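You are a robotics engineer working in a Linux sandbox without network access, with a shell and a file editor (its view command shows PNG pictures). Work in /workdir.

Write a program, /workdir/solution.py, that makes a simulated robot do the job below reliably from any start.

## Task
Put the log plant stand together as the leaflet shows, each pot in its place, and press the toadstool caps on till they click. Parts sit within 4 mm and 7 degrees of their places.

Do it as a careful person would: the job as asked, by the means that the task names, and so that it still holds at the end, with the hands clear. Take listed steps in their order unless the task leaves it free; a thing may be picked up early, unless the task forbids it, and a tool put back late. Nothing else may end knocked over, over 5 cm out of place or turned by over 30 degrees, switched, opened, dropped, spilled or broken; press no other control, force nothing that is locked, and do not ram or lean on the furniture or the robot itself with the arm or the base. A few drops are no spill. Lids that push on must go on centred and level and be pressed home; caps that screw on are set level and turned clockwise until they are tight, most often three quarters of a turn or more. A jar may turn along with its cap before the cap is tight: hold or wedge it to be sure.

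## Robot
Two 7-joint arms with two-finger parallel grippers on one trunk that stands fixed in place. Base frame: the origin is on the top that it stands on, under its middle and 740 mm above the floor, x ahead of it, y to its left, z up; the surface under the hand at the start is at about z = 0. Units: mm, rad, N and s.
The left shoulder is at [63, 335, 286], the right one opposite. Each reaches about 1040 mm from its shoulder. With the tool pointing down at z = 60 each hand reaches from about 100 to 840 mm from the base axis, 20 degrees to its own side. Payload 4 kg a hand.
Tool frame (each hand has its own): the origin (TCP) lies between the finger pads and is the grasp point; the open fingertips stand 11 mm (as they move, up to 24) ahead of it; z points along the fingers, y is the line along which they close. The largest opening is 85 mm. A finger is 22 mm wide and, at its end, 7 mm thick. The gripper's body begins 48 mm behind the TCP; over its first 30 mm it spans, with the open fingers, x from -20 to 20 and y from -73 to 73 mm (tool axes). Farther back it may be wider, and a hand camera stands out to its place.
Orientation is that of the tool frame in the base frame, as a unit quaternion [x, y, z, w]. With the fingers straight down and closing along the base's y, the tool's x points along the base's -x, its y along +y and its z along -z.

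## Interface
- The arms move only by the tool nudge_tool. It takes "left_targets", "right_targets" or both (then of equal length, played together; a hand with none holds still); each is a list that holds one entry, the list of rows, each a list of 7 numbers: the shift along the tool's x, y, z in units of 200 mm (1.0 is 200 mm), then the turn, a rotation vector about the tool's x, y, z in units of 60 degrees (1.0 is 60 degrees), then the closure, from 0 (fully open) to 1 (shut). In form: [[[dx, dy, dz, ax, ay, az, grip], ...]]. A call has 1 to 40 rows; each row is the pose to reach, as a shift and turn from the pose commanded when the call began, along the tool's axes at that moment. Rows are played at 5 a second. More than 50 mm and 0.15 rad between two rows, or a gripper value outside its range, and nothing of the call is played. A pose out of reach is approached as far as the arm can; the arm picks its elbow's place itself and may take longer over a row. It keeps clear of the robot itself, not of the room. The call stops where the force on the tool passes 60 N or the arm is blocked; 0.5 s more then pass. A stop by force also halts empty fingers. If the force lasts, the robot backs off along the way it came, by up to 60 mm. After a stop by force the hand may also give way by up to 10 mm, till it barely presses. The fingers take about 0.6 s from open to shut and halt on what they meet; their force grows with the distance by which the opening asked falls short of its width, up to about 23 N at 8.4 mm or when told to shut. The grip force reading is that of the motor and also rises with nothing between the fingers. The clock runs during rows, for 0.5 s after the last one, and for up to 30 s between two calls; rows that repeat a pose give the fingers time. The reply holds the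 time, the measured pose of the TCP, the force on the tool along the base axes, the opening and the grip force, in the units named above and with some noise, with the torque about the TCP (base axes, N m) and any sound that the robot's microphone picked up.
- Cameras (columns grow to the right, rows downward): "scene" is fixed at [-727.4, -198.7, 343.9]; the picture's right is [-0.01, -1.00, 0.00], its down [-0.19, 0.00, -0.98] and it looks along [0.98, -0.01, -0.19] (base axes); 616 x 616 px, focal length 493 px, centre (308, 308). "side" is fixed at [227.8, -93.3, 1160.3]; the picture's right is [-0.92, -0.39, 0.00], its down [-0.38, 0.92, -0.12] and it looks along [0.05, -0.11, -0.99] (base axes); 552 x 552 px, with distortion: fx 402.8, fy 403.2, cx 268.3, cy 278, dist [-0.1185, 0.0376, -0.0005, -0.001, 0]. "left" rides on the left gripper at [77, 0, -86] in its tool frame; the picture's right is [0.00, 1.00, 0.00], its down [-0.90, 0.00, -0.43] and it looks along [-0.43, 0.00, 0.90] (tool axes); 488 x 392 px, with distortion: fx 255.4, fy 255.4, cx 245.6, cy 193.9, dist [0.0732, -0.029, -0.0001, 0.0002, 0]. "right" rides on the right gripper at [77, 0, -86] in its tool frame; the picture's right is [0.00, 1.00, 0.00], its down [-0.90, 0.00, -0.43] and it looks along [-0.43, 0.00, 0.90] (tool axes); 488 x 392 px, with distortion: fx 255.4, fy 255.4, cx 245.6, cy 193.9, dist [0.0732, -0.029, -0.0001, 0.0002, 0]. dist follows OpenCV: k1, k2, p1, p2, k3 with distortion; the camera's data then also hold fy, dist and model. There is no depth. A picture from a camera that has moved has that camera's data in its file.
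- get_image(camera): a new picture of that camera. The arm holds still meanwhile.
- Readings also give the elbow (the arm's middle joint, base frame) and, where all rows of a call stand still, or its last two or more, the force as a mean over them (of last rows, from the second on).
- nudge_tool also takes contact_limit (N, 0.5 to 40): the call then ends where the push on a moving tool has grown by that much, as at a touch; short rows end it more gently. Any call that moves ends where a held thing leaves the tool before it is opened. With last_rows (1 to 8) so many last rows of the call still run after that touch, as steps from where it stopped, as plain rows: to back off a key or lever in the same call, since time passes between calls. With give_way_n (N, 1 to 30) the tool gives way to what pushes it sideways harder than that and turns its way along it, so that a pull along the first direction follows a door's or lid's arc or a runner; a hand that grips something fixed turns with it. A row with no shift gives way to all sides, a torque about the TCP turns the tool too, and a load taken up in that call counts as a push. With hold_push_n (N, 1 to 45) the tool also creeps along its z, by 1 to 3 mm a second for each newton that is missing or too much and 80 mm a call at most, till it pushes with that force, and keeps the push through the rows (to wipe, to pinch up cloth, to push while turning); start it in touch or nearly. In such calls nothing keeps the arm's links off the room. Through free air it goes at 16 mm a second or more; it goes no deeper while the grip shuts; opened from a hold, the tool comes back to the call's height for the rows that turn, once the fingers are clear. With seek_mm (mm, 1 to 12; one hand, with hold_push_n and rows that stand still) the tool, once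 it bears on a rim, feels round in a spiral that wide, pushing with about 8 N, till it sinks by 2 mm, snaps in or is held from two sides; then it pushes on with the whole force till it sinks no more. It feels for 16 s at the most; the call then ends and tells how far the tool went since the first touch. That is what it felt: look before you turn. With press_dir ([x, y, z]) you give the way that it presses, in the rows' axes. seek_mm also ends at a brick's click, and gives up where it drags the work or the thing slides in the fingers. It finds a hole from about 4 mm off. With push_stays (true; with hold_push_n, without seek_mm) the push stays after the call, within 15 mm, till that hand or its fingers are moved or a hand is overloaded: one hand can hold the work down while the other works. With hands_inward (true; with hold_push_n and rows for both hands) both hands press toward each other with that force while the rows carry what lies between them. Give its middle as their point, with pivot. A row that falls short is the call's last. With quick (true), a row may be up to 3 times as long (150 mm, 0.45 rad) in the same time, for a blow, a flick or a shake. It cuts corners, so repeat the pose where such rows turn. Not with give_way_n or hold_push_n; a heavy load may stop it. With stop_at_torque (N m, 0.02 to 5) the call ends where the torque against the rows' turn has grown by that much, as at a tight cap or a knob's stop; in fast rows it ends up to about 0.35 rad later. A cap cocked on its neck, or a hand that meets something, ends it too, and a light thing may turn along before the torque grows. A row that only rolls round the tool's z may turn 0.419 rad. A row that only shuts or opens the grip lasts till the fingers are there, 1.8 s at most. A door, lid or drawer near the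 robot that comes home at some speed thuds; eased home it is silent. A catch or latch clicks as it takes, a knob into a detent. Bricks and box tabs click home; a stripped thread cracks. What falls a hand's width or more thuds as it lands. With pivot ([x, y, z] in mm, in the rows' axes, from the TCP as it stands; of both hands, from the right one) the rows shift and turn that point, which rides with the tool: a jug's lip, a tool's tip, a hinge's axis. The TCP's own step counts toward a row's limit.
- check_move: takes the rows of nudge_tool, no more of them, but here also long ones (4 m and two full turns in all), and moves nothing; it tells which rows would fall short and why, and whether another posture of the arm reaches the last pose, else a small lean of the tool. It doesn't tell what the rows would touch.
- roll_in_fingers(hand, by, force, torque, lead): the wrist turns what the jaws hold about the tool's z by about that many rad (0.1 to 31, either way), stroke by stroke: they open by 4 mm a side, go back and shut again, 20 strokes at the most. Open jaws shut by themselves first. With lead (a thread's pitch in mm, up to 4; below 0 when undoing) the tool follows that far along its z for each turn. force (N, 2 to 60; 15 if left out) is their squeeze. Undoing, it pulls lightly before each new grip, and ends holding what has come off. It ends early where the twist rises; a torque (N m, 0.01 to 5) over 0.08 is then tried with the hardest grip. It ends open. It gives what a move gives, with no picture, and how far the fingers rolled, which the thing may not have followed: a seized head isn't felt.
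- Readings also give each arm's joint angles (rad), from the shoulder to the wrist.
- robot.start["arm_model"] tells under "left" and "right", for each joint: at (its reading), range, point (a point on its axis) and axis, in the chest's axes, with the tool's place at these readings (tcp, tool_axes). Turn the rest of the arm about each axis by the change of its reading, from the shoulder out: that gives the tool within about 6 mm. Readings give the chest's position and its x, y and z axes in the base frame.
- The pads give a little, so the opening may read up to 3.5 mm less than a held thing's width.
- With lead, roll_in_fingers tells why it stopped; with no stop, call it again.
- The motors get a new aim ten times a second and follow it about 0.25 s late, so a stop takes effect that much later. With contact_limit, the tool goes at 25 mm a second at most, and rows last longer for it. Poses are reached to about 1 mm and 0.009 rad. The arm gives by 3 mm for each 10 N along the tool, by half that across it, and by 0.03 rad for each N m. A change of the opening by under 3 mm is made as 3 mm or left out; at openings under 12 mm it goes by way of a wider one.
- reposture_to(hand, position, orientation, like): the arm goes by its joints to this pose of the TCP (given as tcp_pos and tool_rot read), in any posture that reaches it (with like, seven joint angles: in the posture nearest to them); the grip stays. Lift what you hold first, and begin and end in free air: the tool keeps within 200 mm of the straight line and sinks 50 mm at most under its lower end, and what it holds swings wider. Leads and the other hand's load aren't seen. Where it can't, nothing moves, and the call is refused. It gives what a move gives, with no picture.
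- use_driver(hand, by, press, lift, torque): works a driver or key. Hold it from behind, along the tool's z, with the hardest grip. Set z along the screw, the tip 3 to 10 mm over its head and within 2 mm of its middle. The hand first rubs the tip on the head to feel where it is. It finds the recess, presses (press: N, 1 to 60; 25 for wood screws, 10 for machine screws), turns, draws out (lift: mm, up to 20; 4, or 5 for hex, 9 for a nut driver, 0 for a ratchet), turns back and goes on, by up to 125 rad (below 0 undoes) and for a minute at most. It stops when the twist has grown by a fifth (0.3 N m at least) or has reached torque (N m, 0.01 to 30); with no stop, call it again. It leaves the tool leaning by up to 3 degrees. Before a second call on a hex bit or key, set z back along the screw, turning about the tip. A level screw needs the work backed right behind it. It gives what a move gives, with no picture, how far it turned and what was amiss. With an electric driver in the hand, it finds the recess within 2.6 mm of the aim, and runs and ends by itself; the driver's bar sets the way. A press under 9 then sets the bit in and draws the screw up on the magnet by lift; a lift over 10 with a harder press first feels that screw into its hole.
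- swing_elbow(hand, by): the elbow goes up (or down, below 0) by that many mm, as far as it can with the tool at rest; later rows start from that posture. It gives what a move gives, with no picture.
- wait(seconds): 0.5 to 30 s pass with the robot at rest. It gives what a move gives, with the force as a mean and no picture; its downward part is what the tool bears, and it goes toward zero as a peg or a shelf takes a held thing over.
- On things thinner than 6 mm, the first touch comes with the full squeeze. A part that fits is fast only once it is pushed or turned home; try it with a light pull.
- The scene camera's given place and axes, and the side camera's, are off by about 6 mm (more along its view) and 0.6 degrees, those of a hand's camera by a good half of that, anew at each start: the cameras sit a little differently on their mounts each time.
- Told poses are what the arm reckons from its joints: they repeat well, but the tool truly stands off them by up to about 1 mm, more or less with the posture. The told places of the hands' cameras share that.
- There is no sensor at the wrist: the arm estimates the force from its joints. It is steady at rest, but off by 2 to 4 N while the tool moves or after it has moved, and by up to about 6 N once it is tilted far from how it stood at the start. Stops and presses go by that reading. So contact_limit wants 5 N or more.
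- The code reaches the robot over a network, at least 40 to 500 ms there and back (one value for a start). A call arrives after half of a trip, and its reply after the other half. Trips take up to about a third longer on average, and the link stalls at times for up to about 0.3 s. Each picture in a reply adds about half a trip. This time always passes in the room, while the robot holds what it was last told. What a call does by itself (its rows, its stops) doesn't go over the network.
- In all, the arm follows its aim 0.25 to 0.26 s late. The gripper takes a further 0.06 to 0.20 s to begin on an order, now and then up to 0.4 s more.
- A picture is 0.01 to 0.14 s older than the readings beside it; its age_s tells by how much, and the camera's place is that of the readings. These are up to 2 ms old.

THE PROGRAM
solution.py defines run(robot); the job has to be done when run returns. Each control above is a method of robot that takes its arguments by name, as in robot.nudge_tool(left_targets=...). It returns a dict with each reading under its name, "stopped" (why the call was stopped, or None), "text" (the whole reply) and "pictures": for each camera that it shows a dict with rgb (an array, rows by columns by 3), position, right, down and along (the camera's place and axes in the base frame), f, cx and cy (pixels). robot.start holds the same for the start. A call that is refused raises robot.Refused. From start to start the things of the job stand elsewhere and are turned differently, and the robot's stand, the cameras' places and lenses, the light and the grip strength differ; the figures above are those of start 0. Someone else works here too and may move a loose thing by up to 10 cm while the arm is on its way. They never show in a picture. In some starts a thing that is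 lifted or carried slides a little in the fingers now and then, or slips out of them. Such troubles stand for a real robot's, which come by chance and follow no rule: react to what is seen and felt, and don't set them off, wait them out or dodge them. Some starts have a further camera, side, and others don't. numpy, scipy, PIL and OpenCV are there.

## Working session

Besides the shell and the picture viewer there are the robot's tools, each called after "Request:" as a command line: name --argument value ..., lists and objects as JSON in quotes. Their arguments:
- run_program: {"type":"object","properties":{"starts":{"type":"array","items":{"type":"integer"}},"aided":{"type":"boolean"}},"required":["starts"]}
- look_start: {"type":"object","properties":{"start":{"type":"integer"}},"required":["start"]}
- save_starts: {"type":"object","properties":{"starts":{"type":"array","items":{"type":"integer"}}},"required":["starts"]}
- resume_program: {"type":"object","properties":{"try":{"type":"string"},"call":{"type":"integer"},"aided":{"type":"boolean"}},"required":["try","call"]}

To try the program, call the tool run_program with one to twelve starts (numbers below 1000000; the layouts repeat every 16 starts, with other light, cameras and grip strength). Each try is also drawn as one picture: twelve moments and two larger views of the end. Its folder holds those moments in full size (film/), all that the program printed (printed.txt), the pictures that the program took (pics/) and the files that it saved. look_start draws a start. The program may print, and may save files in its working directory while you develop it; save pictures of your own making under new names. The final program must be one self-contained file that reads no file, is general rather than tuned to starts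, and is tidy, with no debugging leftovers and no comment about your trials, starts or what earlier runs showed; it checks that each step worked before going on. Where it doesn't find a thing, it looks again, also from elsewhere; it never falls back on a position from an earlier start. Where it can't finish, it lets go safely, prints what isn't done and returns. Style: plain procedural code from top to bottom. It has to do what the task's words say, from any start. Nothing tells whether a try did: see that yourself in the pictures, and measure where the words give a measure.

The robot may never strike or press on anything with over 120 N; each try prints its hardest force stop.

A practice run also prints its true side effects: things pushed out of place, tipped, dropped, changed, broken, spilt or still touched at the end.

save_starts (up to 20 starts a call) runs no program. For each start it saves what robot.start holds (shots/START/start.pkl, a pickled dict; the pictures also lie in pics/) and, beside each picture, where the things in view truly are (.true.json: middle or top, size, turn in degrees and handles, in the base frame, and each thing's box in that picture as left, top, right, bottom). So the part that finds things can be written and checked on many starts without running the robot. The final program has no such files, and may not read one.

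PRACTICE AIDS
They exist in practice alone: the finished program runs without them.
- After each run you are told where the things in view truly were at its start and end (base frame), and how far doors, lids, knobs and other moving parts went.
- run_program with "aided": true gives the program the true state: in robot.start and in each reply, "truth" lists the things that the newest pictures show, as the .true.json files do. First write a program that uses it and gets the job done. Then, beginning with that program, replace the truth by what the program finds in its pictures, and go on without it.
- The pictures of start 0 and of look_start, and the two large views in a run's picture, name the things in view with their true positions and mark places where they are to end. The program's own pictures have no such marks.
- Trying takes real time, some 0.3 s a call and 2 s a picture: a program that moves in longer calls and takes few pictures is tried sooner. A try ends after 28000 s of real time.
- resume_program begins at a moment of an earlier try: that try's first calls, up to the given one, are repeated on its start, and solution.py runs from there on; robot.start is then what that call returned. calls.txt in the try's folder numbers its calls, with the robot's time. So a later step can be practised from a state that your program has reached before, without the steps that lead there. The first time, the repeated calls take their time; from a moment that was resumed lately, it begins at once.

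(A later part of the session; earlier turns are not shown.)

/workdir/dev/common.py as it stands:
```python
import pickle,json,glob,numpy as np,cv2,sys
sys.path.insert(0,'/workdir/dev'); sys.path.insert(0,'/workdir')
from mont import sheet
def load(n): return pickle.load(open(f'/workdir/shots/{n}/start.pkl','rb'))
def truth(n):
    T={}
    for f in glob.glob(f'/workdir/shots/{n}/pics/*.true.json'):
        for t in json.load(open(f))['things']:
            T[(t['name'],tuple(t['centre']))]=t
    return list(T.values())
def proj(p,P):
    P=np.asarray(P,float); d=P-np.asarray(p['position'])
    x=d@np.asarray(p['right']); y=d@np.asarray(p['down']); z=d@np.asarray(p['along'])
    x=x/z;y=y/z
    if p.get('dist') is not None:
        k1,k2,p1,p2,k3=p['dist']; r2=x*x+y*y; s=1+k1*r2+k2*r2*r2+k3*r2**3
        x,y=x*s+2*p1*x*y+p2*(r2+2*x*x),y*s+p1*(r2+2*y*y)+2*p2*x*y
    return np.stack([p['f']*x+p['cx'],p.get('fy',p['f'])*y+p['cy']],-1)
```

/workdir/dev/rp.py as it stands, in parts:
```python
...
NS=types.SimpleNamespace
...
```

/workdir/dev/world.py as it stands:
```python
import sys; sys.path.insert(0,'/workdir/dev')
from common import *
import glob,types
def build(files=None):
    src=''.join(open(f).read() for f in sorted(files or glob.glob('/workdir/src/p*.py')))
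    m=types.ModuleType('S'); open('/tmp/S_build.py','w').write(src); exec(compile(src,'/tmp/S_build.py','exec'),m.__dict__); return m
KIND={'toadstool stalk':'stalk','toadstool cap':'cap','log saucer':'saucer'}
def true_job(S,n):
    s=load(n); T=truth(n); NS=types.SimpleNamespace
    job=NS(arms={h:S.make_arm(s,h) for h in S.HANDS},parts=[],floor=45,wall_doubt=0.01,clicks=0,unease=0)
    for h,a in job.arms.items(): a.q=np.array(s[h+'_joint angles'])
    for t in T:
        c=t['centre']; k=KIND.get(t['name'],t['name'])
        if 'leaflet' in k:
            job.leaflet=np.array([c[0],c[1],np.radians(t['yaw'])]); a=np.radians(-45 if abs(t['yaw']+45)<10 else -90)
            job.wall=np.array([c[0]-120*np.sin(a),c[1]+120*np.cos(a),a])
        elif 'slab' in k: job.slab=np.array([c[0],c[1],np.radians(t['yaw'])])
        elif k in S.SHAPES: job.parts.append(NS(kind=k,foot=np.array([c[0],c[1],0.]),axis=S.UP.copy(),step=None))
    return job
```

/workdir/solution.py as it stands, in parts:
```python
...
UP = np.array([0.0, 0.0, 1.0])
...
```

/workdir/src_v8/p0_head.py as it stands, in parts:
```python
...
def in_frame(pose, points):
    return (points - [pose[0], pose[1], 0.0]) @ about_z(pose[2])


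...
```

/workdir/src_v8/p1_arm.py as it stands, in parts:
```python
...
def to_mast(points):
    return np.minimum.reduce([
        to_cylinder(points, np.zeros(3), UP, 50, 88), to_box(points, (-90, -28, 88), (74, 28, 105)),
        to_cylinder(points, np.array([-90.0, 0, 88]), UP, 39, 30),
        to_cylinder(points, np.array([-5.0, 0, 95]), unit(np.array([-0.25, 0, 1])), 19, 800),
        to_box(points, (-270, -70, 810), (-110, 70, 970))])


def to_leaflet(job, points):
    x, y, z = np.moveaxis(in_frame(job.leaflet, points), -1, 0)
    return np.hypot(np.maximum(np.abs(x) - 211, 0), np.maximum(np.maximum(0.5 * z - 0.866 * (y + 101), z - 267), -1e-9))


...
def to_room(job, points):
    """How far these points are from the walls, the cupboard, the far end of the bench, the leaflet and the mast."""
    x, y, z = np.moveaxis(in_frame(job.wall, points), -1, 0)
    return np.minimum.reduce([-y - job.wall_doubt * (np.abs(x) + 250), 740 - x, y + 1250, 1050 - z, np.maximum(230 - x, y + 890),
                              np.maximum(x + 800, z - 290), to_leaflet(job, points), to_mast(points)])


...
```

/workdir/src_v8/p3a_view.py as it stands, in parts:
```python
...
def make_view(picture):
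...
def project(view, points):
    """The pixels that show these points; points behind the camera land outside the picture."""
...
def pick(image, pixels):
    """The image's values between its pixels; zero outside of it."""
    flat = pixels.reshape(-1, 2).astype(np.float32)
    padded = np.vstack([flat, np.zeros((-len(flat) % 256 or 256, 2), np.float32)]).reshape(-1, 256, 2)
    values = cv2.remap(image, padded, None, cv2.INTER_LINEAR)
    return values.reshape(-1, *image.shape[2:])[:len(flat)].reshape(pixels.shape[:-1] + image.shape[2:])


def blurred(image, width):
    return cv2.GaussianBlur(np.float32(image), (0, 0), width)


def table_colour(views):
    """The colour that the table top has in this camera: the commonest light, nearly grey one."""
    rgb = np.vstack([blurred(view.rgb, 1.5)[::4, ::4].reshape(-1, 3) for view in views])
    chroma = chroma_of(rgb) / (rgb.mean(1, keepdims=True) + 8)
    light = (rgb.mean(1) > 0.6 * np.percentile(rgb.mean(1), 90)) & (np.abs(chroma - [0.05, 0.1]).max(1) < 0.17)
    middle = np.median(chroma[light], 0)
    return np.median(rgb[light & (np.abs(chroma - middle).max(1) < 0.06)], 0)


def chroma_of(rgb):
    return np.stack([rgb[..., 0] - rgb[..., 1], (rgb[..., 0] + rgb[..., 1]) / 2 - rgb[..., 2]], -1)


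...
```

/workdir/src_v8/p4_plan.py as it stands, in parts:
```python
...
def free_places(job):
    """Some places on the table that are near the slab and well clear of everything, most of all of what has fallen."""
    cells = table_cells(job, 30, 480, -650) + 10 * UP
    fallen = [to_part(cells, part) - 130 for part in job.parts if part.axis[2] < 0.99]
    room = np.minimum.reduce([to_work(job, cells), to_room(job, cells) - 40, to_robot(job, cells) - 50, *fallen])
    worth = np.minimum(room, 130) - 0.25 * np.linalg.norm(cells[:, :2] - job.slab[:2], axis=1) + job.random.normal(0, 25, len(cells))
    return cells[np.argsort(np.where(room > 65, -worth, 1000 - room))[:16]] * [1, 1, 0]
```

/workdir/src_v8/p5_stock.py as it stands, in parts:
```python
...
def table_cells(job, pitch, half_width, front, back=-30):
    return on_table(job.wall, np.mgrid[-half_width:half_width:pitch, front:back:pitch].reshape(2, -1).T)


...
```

View /workdir/view/v.png

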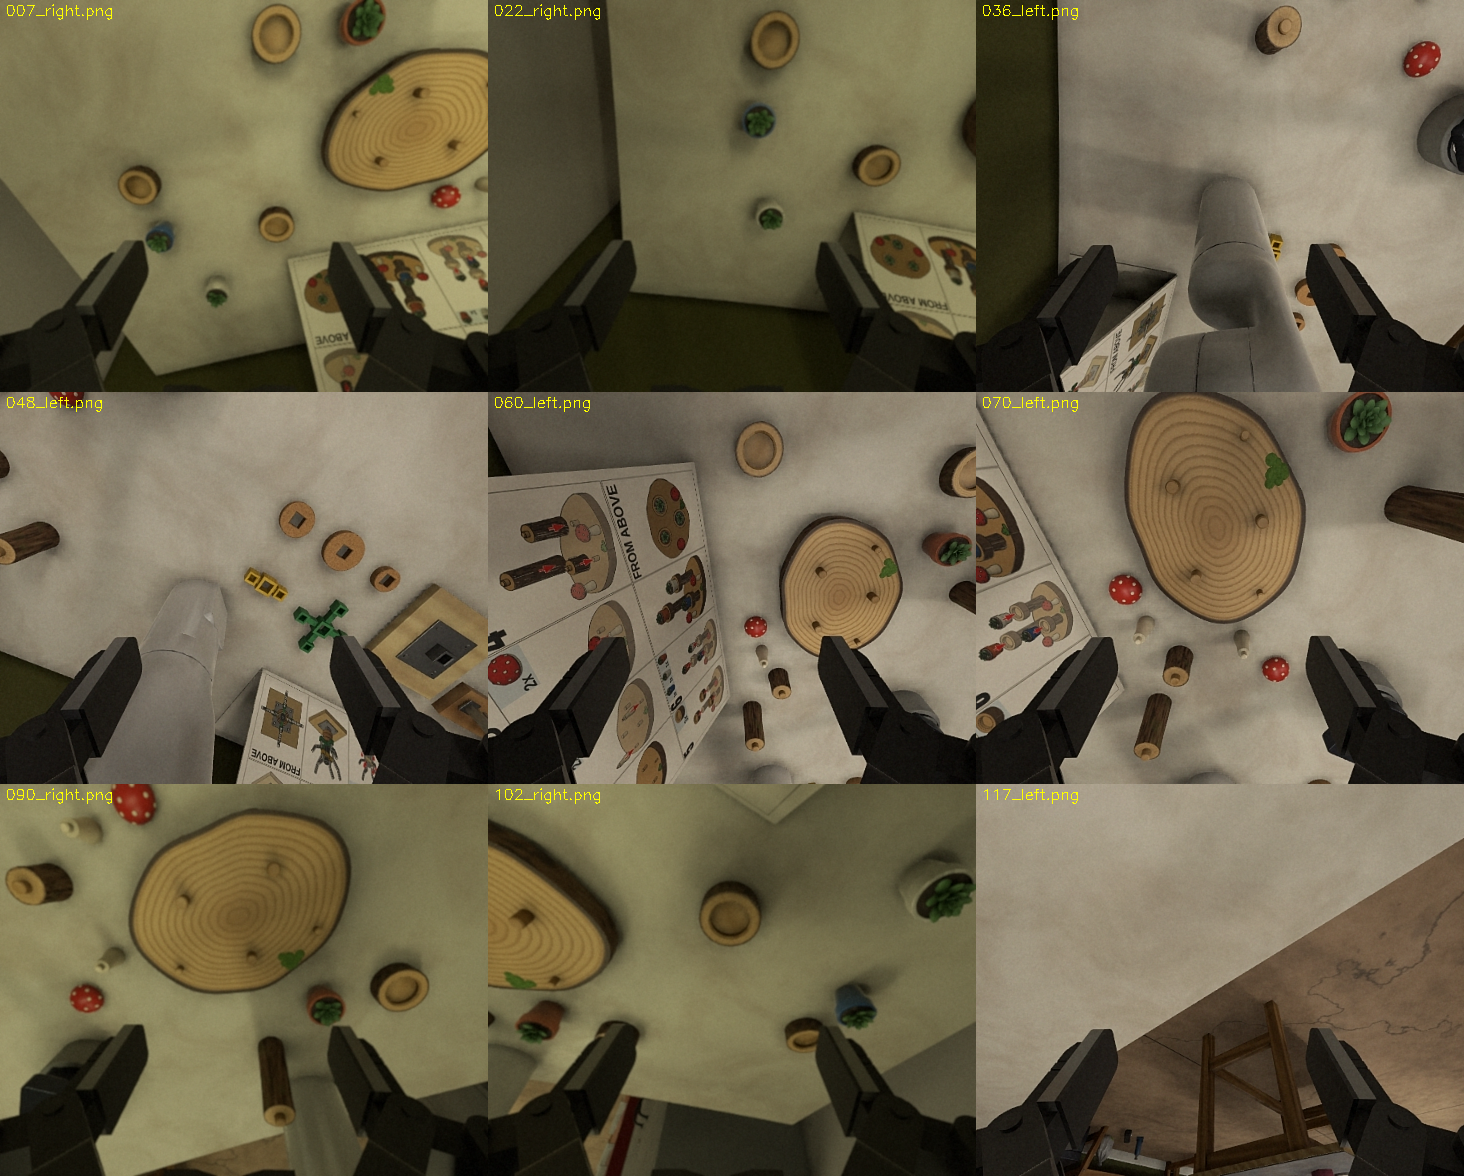

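```bash
cd /workdir/dev; cat > h13.py <<'EOF'
from rp import *
import json,os
S=build()
def views_of(run,cam,count=9):
    F=sorted(glob.glob(f'/workdir/runs/{run}/pics/*_{cam}.png'),key=lambda f:int(f.split('/')[-1].split('_')[0]))[2:2+count]
    return [S.make_view(dict(json.load(open(f[:-3]+'json')),rgb=np.ascontiguousarray(cv2.imread(f)[...,::-1]))) for f in F]
seen=set()
for d in sorted(glob.glob('/workdir/runs/0[12]*'),reverse=True):
    run=os.path.basename(d); n=int(run.split('start')[1].split('_')[0])
    if n in seen: continue
    seen.add(n); job=true_job(S,n%16); cells=S.table_cells(job,20,480,-700,-250); out=[]
    for cam in S.HANDS:
        try: V=views_of(run,cam)
        except Exception as e: print(run,e); continue
        if len(V)<3: continue
        old=S.table_colour(V); rgb=[]
        for v in V:
            px=S.project(v,cells); ok=(px>5).all(1)&(px[:,0]<v.rgb.shape[1]-5)&(px[:,1]<0.55*v.rgb.shape[0]); rgb.append(S.pick(S.blurred(v.rgb,1.5),px[ok]))
        new=np.median(np.vstack(rgb),0); ch=lambda c:S.chroma_of(c)/c.mean()
        out.append('%s old %s %s geo %s %s %s'%(cam[0],old.round(),ch(old),new.round(),ch(new),'<<<<' if np.abs(ch(old)-ch(new)).max()>0.03 else ''))
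    print(n,*out)
EOF
python h13.py 2>&1 | cut -c1-210
```

```text
119 l old [157. 152. 139.] [0.04 0.11] geo [156. 147. 132.] [0.06 0.13]  r old [146. 139. 123.] [0.06 0.14] geo [148. 138. 121.] [0.08 0.16] 
118 l old [172. 161. 143.] [0.07 0.15] geo [165. 146. 127.] [0.13 0.19] <<<< r old [134. 125. 112.] [0.08 0.14] geo [137. 124. 107.] [0.11 0.19] <<<<
117 l old [135. 123. 107.] [0.1  0.18] geo [127. 110.  93.] [0.15 0.23] <<<< r old [111.  99.  87.] [0.12 0.19] geo [117. 102.  89.] [0.15 0.2 ] 
116 l old [151. 141. 120.] [0.08 0.19] geo [149. 134. 112.] [0.11 0.23] <<<< r old [107. 107.  80.] [0.   0.28] geo [134. 124.  85.] [0.09 0.38] <<<<
115 l old [151. 139. 122.] [0.09 0.17] geo [152. 134. 113.] [0.13 0.22] <<<< r old [138. 134. 123.] [0.03 0.1 ] geo [139. 132. 119.] [0.05 0.13] <<<<
114 l old [141. 130. 112.] [0.08 0.19] geo [137. 121. 102.] [0.14 0.23] <<<< r old [140. 131. 113.] [0.07 0.18] geo [146. 133. 112.] [0.1  0.21] 
113 l old [152. 147. 135.] [0.03 0.1 ] geo [153. 146. 134.] [0.05 0.11]  r old [176. 171. 157.] [0.03 0.1 ] geo [179. 170. 154.] [0.06 0.12] 
112 l old [150. 142. 125.] [0.06 0.15] geo [145. 132. 116.] [0.1  0.17] <<<< r old [92. 89. 76.] [0.04 0.17] geo [90. 84. 72.] [0.08 0.19] <<<<
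111 l old [164. 148. 139.] [0.1  0.11] geo [154. 133. 123.] [0.15 0.15] <<<< r old [144. 136. 125.] [0.05 0.11] geo [145. 135. 122.] [0.08 0.14] 
110 l old [151. 132. 110.] [0.14 0.24] geo [151. 128. 104.] [0.18 0.28] <<<< r old [142. 126. 105.] [0.12 0.23] geo [146. 127. 102.] [0.16 0.27] <<<<
84 l old [143. 134. 122.] [0.07 0.13] geo [141. 128. 115.] [0.1  0.15] <<<< r old [156. 149. 138.] [0.05 0.1 ] geo [157. 149. 137.] [0.06 0.11] 
83 l old [164. 155. 145.] [0.06 0.09] geo [162. 141. 123.] [0.14 0.2 ] <<<< r old [163. 152. 136.] [0.08 0.14] geo [165. 150. 134.] [0.1  0.16] 
82 l old [182. 175. 160.] [0.04 0.11] geo [185. 176. 160.] [0.05 0.12]  r old [171. 168. 156.] [0.02 0.08] geo [178. 170. 154.] [0.05 0.12] <<<<
81 l old [131. 121. 103.] [0.08 0.2 ] geo [130. 115.  96.] [0.13 0.23] <<<< r old [154. 138. 115.] [0.12 0.23] geo [155. 136. 111.] [0.14 0.26] <<<<
80 l old [148. 131. 113.] [0.14 0.2 ] geo [141. 119. 101.] [0.19 0.24] <<<< r old [154. 139. 121.] [0.11 0.18] geo [156. 137. 119.] [0.14 0.2 ] <<<<
79 l old [143. 138. 130.] [0.03 0.08] geo [134. 121. 113.] [0.11 0.12] <<<< r old [140. 131. 119.] [0.07 0.13] geo [140. 128. 115.] [0.09 0.15] 
78 l old [129. 121. 110.] [0.07 0.13] geo [125. 113. 100.] [0.11 0.17] <<<< r old [127. 106.  90.] [0.19 0.25] geo [127. 105.  86.] [0.21 0.28] <<<<
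76 l old [183. 174. 157.] [0.05 0.12] geo [182. 169. 152.] [0.08 0.14]  r old [143. 140. 130.] [0.02 0.08] geo [145. 138. 126.] [0.05 0.11] <<<<
72 l old [169. 156. 135.] [0.08 0.18] geo [163. 147. 126.] [0.11 0.2 ]  r old [160. 150. 130.] [0.07 0.17] geo [169. 155. 133.] [0.09 0.19] 
77 l old [132. 129. 122.] [0.02 0.06] geo [127. 120. 111.] [0.06 0.11] <<<< r old [138. 133. 121.] [0.04 0.11] geo [140. 131. 118.] [0.07 0.13] 
75 l old [176. 154. 135.] [0.14 0.19] geo [170. 142. 119.] [0.2  0.26] <<<< r old [135. 127. 118.] [0.06 0.1 ] geo [138. 127. 117.] [0.09 0.12] 
74 l old [140. 139. 125.] [0.01 0.11] geo [136. 132. 119.] [0.03 0.12]  r old [145. 134. 116.] [0.09 0.18] geo [153. 137. 118.] [0.12 0.2 ] 
73 l old [199. 195. 191.] [0.02 0.03] geo [195. 184. 173.] [0.06 0.09] <<<< r old [139. 132. 125.] [0.05 0.08] geo [145. 135. 127.] [0.08 0.1 ] 
69 l old [165. 151. 128.] [0.1  0.21] geo [157. 139. 115.] [0.13 0.24] <<<< r old [158. 144. 122.] [0.1  0.21] geo [166. 146. 119.] [0.14 0.26] <<<<
67 l old [131. 120. 105.] [0.1  0.17] geo [126. 109.  92.] [0.16 0.23] <<<< r old [148. 142. 127.] [0.05 0.13] geo [150. 141. 124.] [0.07 0.16] 
66 l old [140. 133. 119.] [0.06 0.13] geo [140. 128. 114.] [0.09 0.16] <<<< r old [144. 136. 126.] [0.06 0.1 ] geo [148. 135. 123.] [0.1  0.14] <<<<
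109 l old [155. 151. 142.] [0.03 0.07] geo [148. 139. 128.] [0.06 0.11] <<<< r old [161. 155. 143.] [0.04 0.1 ] geo [167. 157. 141.] [0.07 0.14] <<<<
108 l old [136. 125. 113.] [0.08 0.14] geo [140. 127. 114.] [0.1  0.15]  r old [136. 126. 112.] [0.08 0.15] geo [137. 122. 104.] [0.13 0.2 ] <<<<
107 l old [144. 138. 125.] [0.05 0.12] geo [135. 122. 107.] [0.11 0.18] <<<< r old [134. 127. 114.] [0.05 0.13] geo [135. 124. 110.] [0.09 0.16] <<<<
106 l old [153. 152. 137.] [0.01 0.1 ] geo [151. 148. 133.] [0.02 0.12]  r old [151. 141. 125.] [0.07 0.15] geo [156. 141. 121.] [0.11 0.19] <<<<
105 l old [205. 189. 168.] [0.09 0.16] geo [195. 174. 148.] [0.12 0.21] <<<< r old [150. 140. 124.] [0.07 0.15] geo [151. 140. 123.] [0.08 0.16] 
104 l old [151. 138. 123.] [0.09 0.16] geo [146. 131. 116.] [0.11 0.18]  r old [135. 138. 131.] [-0.02  0.04] geo [142. 142. 134.] [-0.    0.06] 
103 l old [158. 148. 129.] [0.07 0.17] geo [159. 143. 119.] [0.11 0.23] <<<< r old [129. 114.  97.] [0.14 0.22] geo [131. 111.  93.] [0.18 0.25] <<<<
102 l old [165. 159. 144.] [0.04 0.11] geo [162. 150. 135.] [0.08 0.14] <<<< r old [136. 130. 116.] [0.05 0.14] geo [144. 133. 118.] [0.08 0.16] <<<<
101 l old [203. 184. 165.] [0.1  0.15] geo [194. 169. 150.] [0.14 0.18] <<<< r old [151. 141. 126.] [0.08 0.14] geo [157. 138. 120.] [0.13 0.2 ] <<<<
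100 l old [177. 150. 127.] [0.18 0.24] geo [176. 143. 118.] [0.22 0.29] <<<< r old [158. 139. 119.] [0.14 0.21] geo [156. 136. 110.] [0.15 0.26] <<<<
71 l old [155. 140. 119.] [0.11 0.2 ] geo [151. 131. 110.] [0.15 0.24] <<<< r old [152. 133. 109.] [0.14 0.25] geo [154. 135. 110.] [0.14 0.26] 
70 l old [165. 153. 133.] [0.08 0.17] geo [158. 140. 120.] [0.12 0.21] <<<< r old [154. 135. 111.] [0.15 0.25] geo [156. 132. 106.] [0.18 0.29] <<<<
68 l old [132. 128. 118.] [0.04 0.1 ] geo [128. 117. 103.] [0.09 0.17] <<<< r old [187. 179. 168.] [0.05 0.08] geo [187. 174. 162.] [0.07 0.11] 
65 l old [199. 185. 172.] [0.07 0.11] geo [195. 180. 166.] [0.08 0.12]  r old [188. 180. 168.] [0.05 0.09] geo [190. 180. 165.] [0.06 0.11] 
64 l old [130. 126. 112.] [0.03 0.13] geo [129. 123. 109.] [0.05 0.14]  r old [139. 131. 112.] [0.07 0.18] geo [146. 134. 111.] [0.1  0.23] <<<<
59
63 l old [138. 134. 123.] [0.04 0.1 ] geo [135. 127. 117.] [0.06 0.11]  r old [136. 133. 123.] [0.03 0.09] geo [138. 131. 121.] [0.05 0.11] 
58 l old [133. 132. 126.] [0.01 0.05] geo [127. 119. 109.] [0.07 0.12] <<<< r old [158. 144. 130.] [0.1  0.15] geo [161. 142. 126.] [0.13 0.18] <<<<
56 l old [155. 152. 145.] [0.02 0.06] geo [150. 146. 138.] [0.03 0.07]  r old [142. 134. 123.] [0.06 0.11] geo [146. 133. 121.] [0.09 0.14] <<<<
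55 l old [158. 144. 128.] [0.1  0.16] geo [156. 136. 118.] [0.15 0.2 ] <<<< r old [143. 133. 119.] [0.08 0.15] geo [146. 133. 117.] [0.1  0.17] 
54 l old [139. 131. 119.] [0.05 0.12] geo [138. 124. 110.] [0.11 0.17] <<<< r old [130. 125. 115.] [0.05 0.11] geo [138. 128. 117.] [0.08 0.13] 
53 l old [129. 121. 115.] [0.06 0.08] geo [125. 112. 102.] [0.12 0.15] <<<< r old [136. 133. 129.] [0.02 0.04] geo [141. 132. 126.] [0.07 0.08] <<<<
52 l old [157. 144. 126.] [0.09 0.17] geo [159. 140. 117.] [0.14 0.23] <<<< r old [143. 135. 123.] [0.06 0.12] geo [146. 136. 122.] [0.08 0.14] 
51 l old [155. 150. 138.] [0.03 0.1 ] geo [155. 144. 128.] [0.07 0.15] <<<< r old [149. 142. 130.] [0.06 0.11] geo [152. 141. 128.] [0.07 0.13] 
49 l old [150. 139. 128.] [0.08 0.12] geo [148. 134. 123.] [0.1  0.14]  r old [143. 138. 126.] [0.04 0.11] geo [141. 133. 120.] [0.07 0.13] 
47 l old [149. 139. 124.] [0.07 0.14] geo [143. 130. 113.] [0.1  0.18] <<<< r old [150. 141. 129.] [0.06 0.12] geo [148. 134. 119.] [0.1  0.16] <<<<
46 l old [136. 123. 104.] [0.11 0.21] geo [129. 109.  88.] [0.18 0.28] <<<< r old [145. 134. 116.] [0.09 0.18] geo [142. 125. 105.] [0.13 0.23] <<<<
45 l old [164. 147. 124.] [0.12 0.22] geo [158. 134. 105.] [0.18 0.31] <<<< r old [162. 148. 127.] [0.1  0.19] geo [159. 142. 121.] [0.12 0.21] 
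44 l old [141. 139. 129.] [0.01 0.08] geo [133. 124. 113.] [0.07 0.12] <<<< r old [137. 134. 125.] [0.02 0.08] geo [136. 129. 117.] [0.05 0.12] <<<<
41 l old [167. 153. 132.] [0.09 0.18] geo [166. 142. 113.] [0.17 0.29] <<<< r old [162. 144. 123.] [0.13 0.21] geo [158. 137. 115.] [0.16 0.23] 
38 l old [156. 150. 136.] [0.04 0.12] geo [158. 146. 131.] [0.08 0.14] <<<< r old [131. 121. 107.] [0.08 0.16] geo [133. 119. 102.] [0.12 0.21] <<<<
37 l old [143. 141. 131.] [0.02 0.08] geo [134. 125. 106.] [0.07 0.19] <<<< r old [163. 151. 138.] [0.08 0.13] geo [157. 140. 126.] [0.12 0.16] <<<<
34 l old [157. 145. 131.] [0.08 0.14] geo [151. 134. 119.] [0.13 0.18] <<<< r old [148. 135. 123.] [0.09 0.14] geo [145. 127. 114.] [0.14 0.18] <<<<
33 l old [161. 150. 134.] [0.07 0.15] geo [155. 139. 121.] [0.12 0.19] <<<< r old [169. 159. 140.] [0.07 0.15] geo [166. 151. 130.] [0.1  0.19] <<<<
32 l old [145. 136. 121.] [0.07 0.14] geo [140. 128. 113.] [0.1  0.16] <<<< r old [159. 144. 129.] [0.1  0.16] geo [160. 142. 126.] [0.13 0.18] 
9
6
5
2
15
10
1
0
31 l old [145. 134. 119.] [0.08 0.15] geo [135. 118. 100.] [0.15 0.23] <<<< r old [165. 157. 143.] [0.05 0.12] geo [162. 150. 134.] [0.08 0.15] 
30 l old [130. 127. 117.] [0.03 0.09] geo [127. 117. 104.] [0.08 0.16] <<<< r old [160. 148. 131.] [0.08 0.16] geo [156. 139. 120.] [0.12 0.2 ] <<<<
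29 l old [149. 144. 138.] [0.04 0.06] geo [144. 133. 127.] [0.08 0.09] <<<< r old [139. 135. 133.] [0.03 0.03] geo [138. 130. 125.] [0.06 0.07] <<<<
28 l old [162. 152. 137.] [0.07 0.13] geo [156. 138. 121.] [0.13 0.19] <<<< r old [143. 134. 120.] [0.07 0.14] geo [140. 126. 110.] [0.11 0.18] <<<<
25 l old [161. 158. 145.] [0.02 0.09] geo [153. 139. 114.] [0.11 0.23] <<<< r old [114. 109.  99.] [0.05 0.11] geo [114. 106.  97.] [0.07 0.12] 
24 l old [136. 125. 107.] [0.09 0.19] geo [129. 116.  99.] [0.12 0.2 ]  r old [124. 112.  95.] [0.11 0.21] geo [121. 105.  88.] [0.15 0.24] <<<<
23 l old [154. 141. 126.] [0.1  0.15] geo [151. 131. 115.] [0.15 0.2 ] <<<< r old [174. 163. 150.] [0.07 0.12] geo [174. 157. 138.] [0.11 0.17] <<<<
22 l old [134. 120. 106.] [0.11 0.17] geo [130. 109.  91.] [0.19 0.26] <<<< r old [140. 126. 112.] [0.11 0.16] geo [134. 116. 101.] [0.16 0.21] <<<<
21 l old [160. 151. 140.] [0.06 0.11] geo [146. 133. 119.] [0.1  0.16] <<<< r old [150. 148. 143.] [0.01 0.04] geo [148. 141. 127.] [0.05 0.13] <<<<
20 l old [136. 134. 124.] [0.01 0.08] geo [133. 124. 110.] [0.07 0.15] <<<< r old [145. 137. 128.] [0.06 0.1 ] geo [141. 128. 115.] [0.1  0.15] <<<<
19 l old [150. 139. 126.] [0.08 0.14] geo [145. 127. 109.] [0.14 0.21] <<<< r old [142. 132. 117.] [0.08 0.16] geo [142. 128. 109.] [0.11 0.21] <<<<
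18 l old [153. 141. 124.] [0.09 0.16] geo [146. 131. 114.] [0.12 0.18]  r old [148. 137. 119.] [0.08 0.17] geo [148. 134. 114.] [0.11 0.2 ] <<<<
17 l old [152. 133. 110.] [0.14 0.25] geo [145. 121.  97.] [0.19 0.3 ] <<<< r old [139. 128. 109.] [0.08 0.19] geo [136. 121.  99.] [0.13 0.24] <<<<
16 l old [145. 139. 118.] [0.04 0.18] geo [138. 122.  89.] [0.14 0.35] <<<< r old [178. 159. 133.] [0.12 0.22] geo [177. 154. 128.] [0.15 0.24] 
14 l old [137. 131. 117.] [0.05 0.13] geo [132. 120. 104.] [0.09 0.18] <<<< r old [126. 119. 108.] [0.06 0.13] geo [126. 115. 101.] [0.1  0.17] <<<<
13 l old [132. 118. 102.] [0.12 0.2 ] geo [128. 111.  96.] [0.16 0.21] <<<< r old [150. 135. 117.] [0.12 0.19] geo [148. 129. 108.] [0.15 0.23] <<<<
12 l old [141. 130. 118.] [0.08 0.13] geo [137. 123. 111.] [0.11 0.15]  r old [158. 144. 127.] [0.1  0.17] geo [155. 137. 117.] [0.13 0.21] <<<<
8 l old [150. 142. 128.] [0.06 0.13] geo [139. 124. 109.] [0.13 0.18] <<<< r old [138. 127. 113.] [0.08 0.16] geo [136. 122. 107.] [0.11 0.18] 
7 l old [167. 158. 142.] [0.06 0.13] geo [161. 147. 127.] [0.1  0.19] <<<< r old [146. 136. 119.] [0.07 0.16] geo [146. 132. 112.] [0.1  0.21] <<<<
4 l old [114. 115. 105.] [-0.01  0.09] geo [112. 107.  93.] [0.05 0.16] <<<< r old [118. 113. 103.] [0.04 0.11] geo [117. 109.  97.] [0.07 0.14] <<<<
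3 l old [119. 114. 107.] [0.05 0.08] geo [110.  98.  85.] [0.12 0.2 ] <<<< r old [119. 114. 110.] [0.04 0.06] geo [119. 111. 103.] [0.07 0.11] <<<<
11 l old [164. 148. 130.] [0.11 0.17] geo [157. 135. 118.] [0.16 0.21] <<<< r old [167. 162. 149.] [0.03 0.1 ] geo [161. 150. 134.] [0.07 0.14] <<<<
```

```bash
cd /workdir/dev; cat world.py | head -60; cat > h14.py <<'EOF'
from rp import *
import json,os,collections
S=build(); P=collections.defaultdict(dict)
def note(n,T):
    for t in T or []:
        if not any(k in t['name'] for k in('toadstool','log','pot','slab')): P[t['name']].setdefault(n,t)
for n in range(16):
    for f in glob.glob(f'/workdir/shots/{n}/pics/*.true.json'):
        T=json.load(open(f)); note(n,T if isinstance(T,list) else T.get('things'))
for d in sorted(glob.glob('/workdir/runs/0[12]*/log.pkl')):
    n=int(d.split('start')[1].split('/')[0].split('_')[0])%16
    try: L=pickle.load(open(d,'rb'))
    except Exception: continue
    for e in L: note(n,e.get('truth'))
W={n:true_job(S,n).wall for n in range(16)}
for name,D in P.items():
    print(name,next(iter(D.values())).get('size'))
    print('   ',' '.join('%d:%s'%(n,S.in_frame(W[n],np.array(t['centre'])).round().astype(int).tolist()) for n,t in sorted(D.items())))
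print('left base',[S.in_frame(W[n],np.array([63,335,0.])).round().astype(int).tolist()[:2] for n in range(16)])
EOF
python h14.py 2>&1 | cut -c1-420
```

```text
import sys; sys.path.insert(0,'/workdir/dev')
from common import *
import glob,types
def build(files=None):
    src=''.join(open(f).read() for f in sorted(files or glob.glob('/workdir/src/p*.py')))
    m=types.ModuleType('S'); open('/tmp/S_build.py','w').write(src); exec(compile(src,'/tmp/S_build.py','exec'),m.__dict__); return m
KIND={'toadstool stalk':'stalk','toadstool cap':'cap','log saucer':'saucer'}
def true_job(S,n):
    s=load(n); T=truth(n); NS=types.SimpleNamespace
    job=NS(arms={h:S.make_arm(s,h) for h in S.HANDS},parts=[],floor=45,wall_doubt=0.01,clicks=0,unease=0)
    for h,a in job.arms.items(): a.q=np.array(s[h+'_joint angles'])
    for t in T:
        c=t['centre']; k=KIND.get(t['name'],t['name'])
        if 'leaflet' in k:
            job.leaflet=np.array([c[0],c[1],np.radians(t['yaw'])]); a=np.radians(-45 if abs(t['yaw']+45)<10 else -90)
            job.wall=np.array([c[0]-120*np.sin(a),c[1]+120*np.cos(a),a])
        elif 'slab' in k: job.slab=np.array([c[0],c[1],np.radians(t['yaw'])])
        elif k in S.SHAPES: job.parts.append(NS(kind=k,foot=np.array([c[0],c[1],0.]),axis=S.UP.copy(),step=None))
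    return job
plant stand leaflet [420.0, 193.0, 265.0]
    0:[0, -120, 133] 1:[0, -120, 133] 2:[0, -120, 133] 3:[0, -120, 133] 4:[0, -120, 133] 5:[0, -120, 133] 6:[0, -120, 133] 7:[0, -120, 133] 8:[0, -120, 133] 9:[0, -120, 133] 10:[0, -120, 133] 11:[0, -120, 133] 12:[0, -120, 133] 13:[0, -120, 133] 14:[0, -120, 133] 15:[0, -120, 133]
medium cork ring [48.0, 48.0, 16.0]
    0:[-582, -464, 8] 1:[-580, -470, 8] 2:[-491, -466, 8] 3:[-555, -471, 8] 4:[-547, -457, 8] 5:[-520, -464, 8] 6:[-535, -469, 8] 7:[-528, -464, 8] 8:[-535, -469, 8] 9:[-535, -469, 8] 10:[-535, -469, 8] 11:[-535, -469, 8] 12:[-513, -466, 8] 13:[-552, -464, 8] 14:[-538, -457, 8] 15:[-540, -425, 8]
large cork ring [58.0, 58.0, 16.0]
    0:[-667, -464, 8] 1:[-665, -470, 8] 2:[-576, -466, 8] 3:[-640, -471, 8] 4:[-632, -457, 8] 5:[-605, -464, 8] 6:[-620, -469, 8] 7:[-613, -464, 8] 8:[-620, -469, 8] 9:[-620, -469, 8] 10:[-620, -469, 8] 11:[-619, -469, 8] 12:[-598, -466, 8] 13:[-636, -464, 8] 14:[-623, -457, 8] 15:[-624, -425, 8]
two-way hub [70.0, 26.0, 20.0]
    0:[-602, -360, 10] 1:[-600, -365, 10] 2:[-512, -360, 10] 3:[-576, -366, 10] 4:[-568, -351, 10] 5:[-540, -360, 10] 6:[-555, -364, 10] 7:[-549, -359, 10] 8:[-555, -364, 10] 9:[-555, -364, 10] 10:[-555, -364, 10] 11:[-555, -364, 10] 12:[-533, -360, 10] 13:[-572, -358, 10] 14:[-559, -352, 10] 15:[-559, -320, 10]
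small cork ring [38.0, 38.0, 16.0]
    0:[-752, -464, 8] 1:[-750, -470, 8] 2:[-661, -466, 8] 3:[-725, -471, 8] 4:[-717, -457, 8] 5:[-689, -464, 8] 6:[-705, -469, 8] 7:[-698, -464, 8] 8:[-705, -469, 8] 9:[-705, -469, 8] 11:[-704, -469, 8] 12:[-682, -466, 8] 13:[-721, -464, 8] 14:[-708, -457, 8] 15:[-709, -425, 8]
armature board [170.0, 170.0, 45.0]
    3:[-880, -422, 23] 5:[-844, -414, 23] 6:[-861, -419, 23] 8:[-861, -419, 23] 9:[-861, -419, 23] 11:[-860, -420, 23] 14:[-863, -408, 23] 15:[-865, -375, 23]
safety goggles [164.0, 159.0, 76.0]
    0:[461, -1120, 197] 1:[463, -1125, 197] 2:[551, -1121, 197] 3:[487, -1126, 197] 4:[495, -1111, 197] 7:[514, -1119, 197] 8:[508, -1124, 197] 13:[491, -1118, 197]
armature leaflet [420.0, 193.0, 265.0]
    0:[-907, -116, 133] 1:[-905, -121, 133] 2:[-817, -117, 133] 3:[-881, -123, 133] 4:[-873, -108, 133] 5:[-844, -116, 133] 8:[-861, -121, 133] 9:[-861, -121, 133] 11:[-861, -121, 133] 12:[-839, -117, 133] 13:[-878, -115, 133] 14:[-863, -108, 133] 15:[-865, -77, 133]
four-way hub [104.0, 104.0, 20.0]
    0:[-727, -345, 10] 1:[-725, -350, 10] 2:[-637, -346, 10] 3:[-701, -351, 10] 4:[-693, -336, 10] 5:[-665, -345, 10] 6:[-680, -349, 10] 7:[-674, -344, 10] 8:[-680, -349, 10] 9:[-680, -349, 10] 10:[-680, -349, 10] 11:[-680, -349, 10] 12:[-658, -346, 10] 13:[-697, -343, 10] 14:[-684, -337, 10] 15:[-684, -305, 10]
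left resin cupboard door None
    13:[300, -1164, -270]
left base [[-579, -258], [-570, -682], [-439, -259], [-503, -265], [-495, -250], [-467, -158], [-583, -162], [-476, -258], [-532, -213], [-583, -162], [-625, -681], [-482, -263], [-460, -259], [-499, -257], [-486, -251], [-537, -169]]
```

```bash
cd /workdir/dev; cat > h13.py <<'EOF'
from rp import *
import json,os
S=build()
def pics(run,count):
    F=sorted(glob.glob(f'/workdir/runs/{run}/pics/*.png'),key=lambda f:int(f.split('/')[-1].split('_')[0]))
    F=[f for f in F if int(f.split('/')[-1].split('_')[0])>3 and ('left' in f or 'right' in f)][:count]
    return [(f.split('_')[-1][:-4],NS(rgb=np.ascontiguousarray(cv2.imread(f)[...,::-1]))) for f in F]
def new(views):
    rgb=np.vstack([S.blurred(v.rgb,1.5)[::4,::4].reshape(-1,3) for v in views])
    rgb=rgb[rgb.mean(1)>0.6*np.percentile(rgb.mean(1),90)]
    chroma=S.chroma_of(rgb)/(rgb.mean(1,keepdims=True)+8)
    middle=np.percentile(chroma,35,0)
    for reach in (0.15,0.12,0.06):
        near=np.abs(chroma-middle).max(1)<reach; middle=np.median(chroma[near],0)
    return np.median(rgb[near],0),near.mean()
seen=set(); ch=lambda c:S.chroma_of(c)/c.mean(); D=[]
for d in sorted(glob.glob('/workdir/runs/0[12]*'),reverse=True):
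    run=os.path.basename(d); n=int(run.split('start')[1].split('_')[0])
    if n in seen or run<'011': continue
    seen.add(n); P=pics(run,28)
    for cam in S.HANDS:
        for count in (14,28):
            V=[v for c,v in P[:count] if c==cam]
            if not V: continue
            o=S.table_colour(V); w,share=new(V); diff=ch(w)-ch(o); D.append(diff)
            if np.abs(diff).max()>0.008 or share<0.5: print(n,cam,len(V),o.round(),ch(o),w.round(),ch(w),'share %.2f'%share)
D=np.array(D); print(len(D),1000*np.median(D,0),1000*np.percentile(np.abs(D),90,0))
EOF
python h13.py 2>&1 | cut -c1-210
```

```text
116 right 8 [107. 107.  80.] [0.   0.28] [134. 127.  88.] [0.06 0.37] share 0.89
116 right 15 [113. 114.  86.] [-0.    0.27] [132. 125.  87.] [0.06 0.37] share 0.87
330 [0. 0.] [0.01 0.01]
```

```bash
cd /workdir; cat > /tmp/edit7.py <<'EOF'
def sub(f,a,b):
    s=open('src/'+f).read(); assert s.count(a)==1,(f,a,s.count(a)); open('src/'+f,'w').write(s.replace(a,b))
sub('p3a_view.py','''    """The colour that the table top has in this camera: the commonest light, nearly grey one."""
    rgb = np.vstack([blurred(view.rgb, 1.5)[::4, ::4].reshape(-1, 3) for view in views])
    chroma = chroma_of(rgb) / (rgb.mean(1, keepdims=True) + 8)
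    light = (rgb.mean(1) > 0.6 * np.percentile(rgb.mean(1), 90)) & (np.abs(chroma - [0.05, 0.1]).max(1) < 0.17)
    middle = np.median(chroma[light], 0)
    return np.median(rgb[light & (np.abs(chroma - middle).max(1) < 0.06)], 0)
''','''    """The colour that the table top has in this camera: the commonest light one, paler than the wood."""
    rgb = np.vstack([blurred(view.rgb, 1.5)[::4, ::4].reshape(-1, 3) for view in views])
    rgb = rgb[rgb.mean(1) > 0.6 * np.percentile(rgb.mean(1), 90)]
    chroma = chroma_of(rgb) / (rgb.mean(1, keepdims=True) + 8)
    middle = np.percentile(chroma, 35, 0)
    for reach in (0.15, 0.12, 0.06):
        alike = np.abs(chroma - middle).max(1) < reach
        middle = np.median(chroma[alike], 0)
    return np.median(rgb[alike], 0)
''')
sub('p1_arm.py','''    """How far these points are from the walls, the cupboard, the far end of the bench, the leaflet and the mast."""
    x, y, z = np.moveaxis(in_frame(job.wall, points), -1, 0)
    return np.minimum.reduce([-y - job.wall_doubt * (np.abs(x) + 250), 740 - x, y + 1250, 1050 - z, np.maximum(230 - x, y + 890),
                              np.maximum(x + 800, z - 290), to_leaflet(job, points), to_mast(points)])
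''','''    """How far these points are from the walls, the cupboard, the other kit on the bench, the leaflet and the mast."""
    x, y, z = np.moveaxis(in_frame(job.wall, points), -1, 0)
    other_kit = np.maximum(np.minimum(x + 800, np.maximum(x + 600, 0.5 * z - 0.866 * (y + 230))), z - 280)
    return np.minimum.reduce([-y - job.wall_doubt * (np.abs(x) + 250), 740 - x, y + 1250, 1050 - z, np.maximum(230 - x, y + 890),
                              other_kit, to_leaflet(job, points), to_mast(points)])
''')
sub('p4_plan.py','''    cells = table_cells(job, 30, 480, -650) + 10 * UP
''','''    cells = table_cells(job, 30, 480, -650) + 10 * UP
    cells = cells[in_frame(job.wall, cells)[:, 0] > -400]
''')
EOF
python /tmp/edit7.py; cat src/p*.py dev/spy.py > solution.py; cd dev; timeout 400 ./mcs.sh 0.1 $(seq 0 15) 2>&1 | grep -E "^[A-Z]|NEAR|cal views" | cut -c1-170
```

```text
OK   0 t 539 cpu 14 minc 22 paths 0/56 DROP 0 SETDOWN 0 PUSH 0 Setback: no 1 Setback: there 0 NEAR 0 UNREACHED 0 SLAB 0
OK   1 t 680 cpu 22 minc 22 paths 0/75 DROP 2 SETDOWN 1 PUSH 0 Setback: no 1 Setback: there 0 NEAR 0 UNREACHED 0 SLAB 0
OK   2 t 692 cpu 16 minc 22 paths 0/74 DROP 2 SETDOWN 1 PUSH 0 Setback: no 1 Setback: there 0 NEAR 0 UNREACHED 0 SLAB 0
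OK   3 t 558 cpu 14 minc 20 paths 0/55 DROP 0 SETDOWN 0 PUSH 0 Setback: no 0 Setback: there 0 NEAR 0 UNREACHED 0 SLAB 1
OK   4 t 766 cpu 20 minc 18 paths 0/80 DROP 3 SETDOWN 3 PUSH 0 Setback: no 1 Setback: there 0 NEAR 0 UNREACHED 0 SLAB 1
OK   5 t 908 cpu 35 minc -17 paths 2/85 DROP 2 SETDOWN 3 PUSH 0 Setback: no 1 Setback: there 0 NEAR 1 UNREACHED 0 SLAB 1
         NEAR left -17 at 0 74 hand [-8.] alone [-17.] apart [404.] [[543. -10. 340.]] ['get_bearings', 'look_round', 'bring_camera', 'travel']
OK   6 t 821 cpu 21 minc 11 paths 0/80 DROP 2 SETDOWN 3 PUSH 1 Setback: no 1 Setback: there 0 NEAR 0 UNREACHED 0 SLAB 0
OK   8 t 546 cpu 13 minc 21 paths 0/52 DROP 0 SETDOWN 0 PUSH 0 Setback: no 0 Setback: there 0 NEAR 0 UNREACHED 0 SLAB 1
OK   7 t 703 cpu 20 minc 4 paths 0/70 DROP 1 SETDOWN 1 PUSH 0 Setback: no 0 Setback: there 0 NEAR 0 UNREACHED 0 SLAB 1
OK   9 t 669 cpu 17 minc 22 paths 0/72 DROP 2 SETDOWN 1 PUSH 0 Setback: no 0 Setback: there 0 NEAR 0 UNREACHED 0 SLAB 1
OK   10 t 549 cpu 15 minc 15 paths 0/58 DROP 0 SETDOWN 0 PUSH 0 Setback: no 0 Setback: there 0 NEAR 0 UNREACHED 0 SLAB 1
OK   11 t 648 cpu 16 minc 16 paths 0/69 DROP 1 SETDOWN 1 PUSH 0 Setback: no 0 Setback: there 0 NEAR 0 UNREACHED 0 SLAB 1
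OK   12 t 611 cpu 17 minc 21 paths 1/62 DROP 0 SETDOWN 0 PUSH 0 Setback: no 1 Setback: there 0 NEAR 0 UNREACHED 0 SLAB 0
FAIL 13 t 567 cpu 20 minc 17 paths 0/61 DROP 1 SETDOWN 0 PUSH 1 Setback: no 4 Setback: there 0 NEAR 0 UNREACHED 0 SLAB 0
OK   14 t 585 cpu 16 minc 23 paths 0/64 DROP 0 SETDOWN 0 PUSH 0 Setback: no 1 Setback: there 0 NEAR 0 UNREACHED 0 SLAB 0
OK   15 t 664 cpu 24 minc 22 paths 0/68 DROP 1 SETDOWN 0 PUSH 0 Setback: no 1 Setback: there 0 NEAR 0 UNREACHED 0 SLAB 0
```

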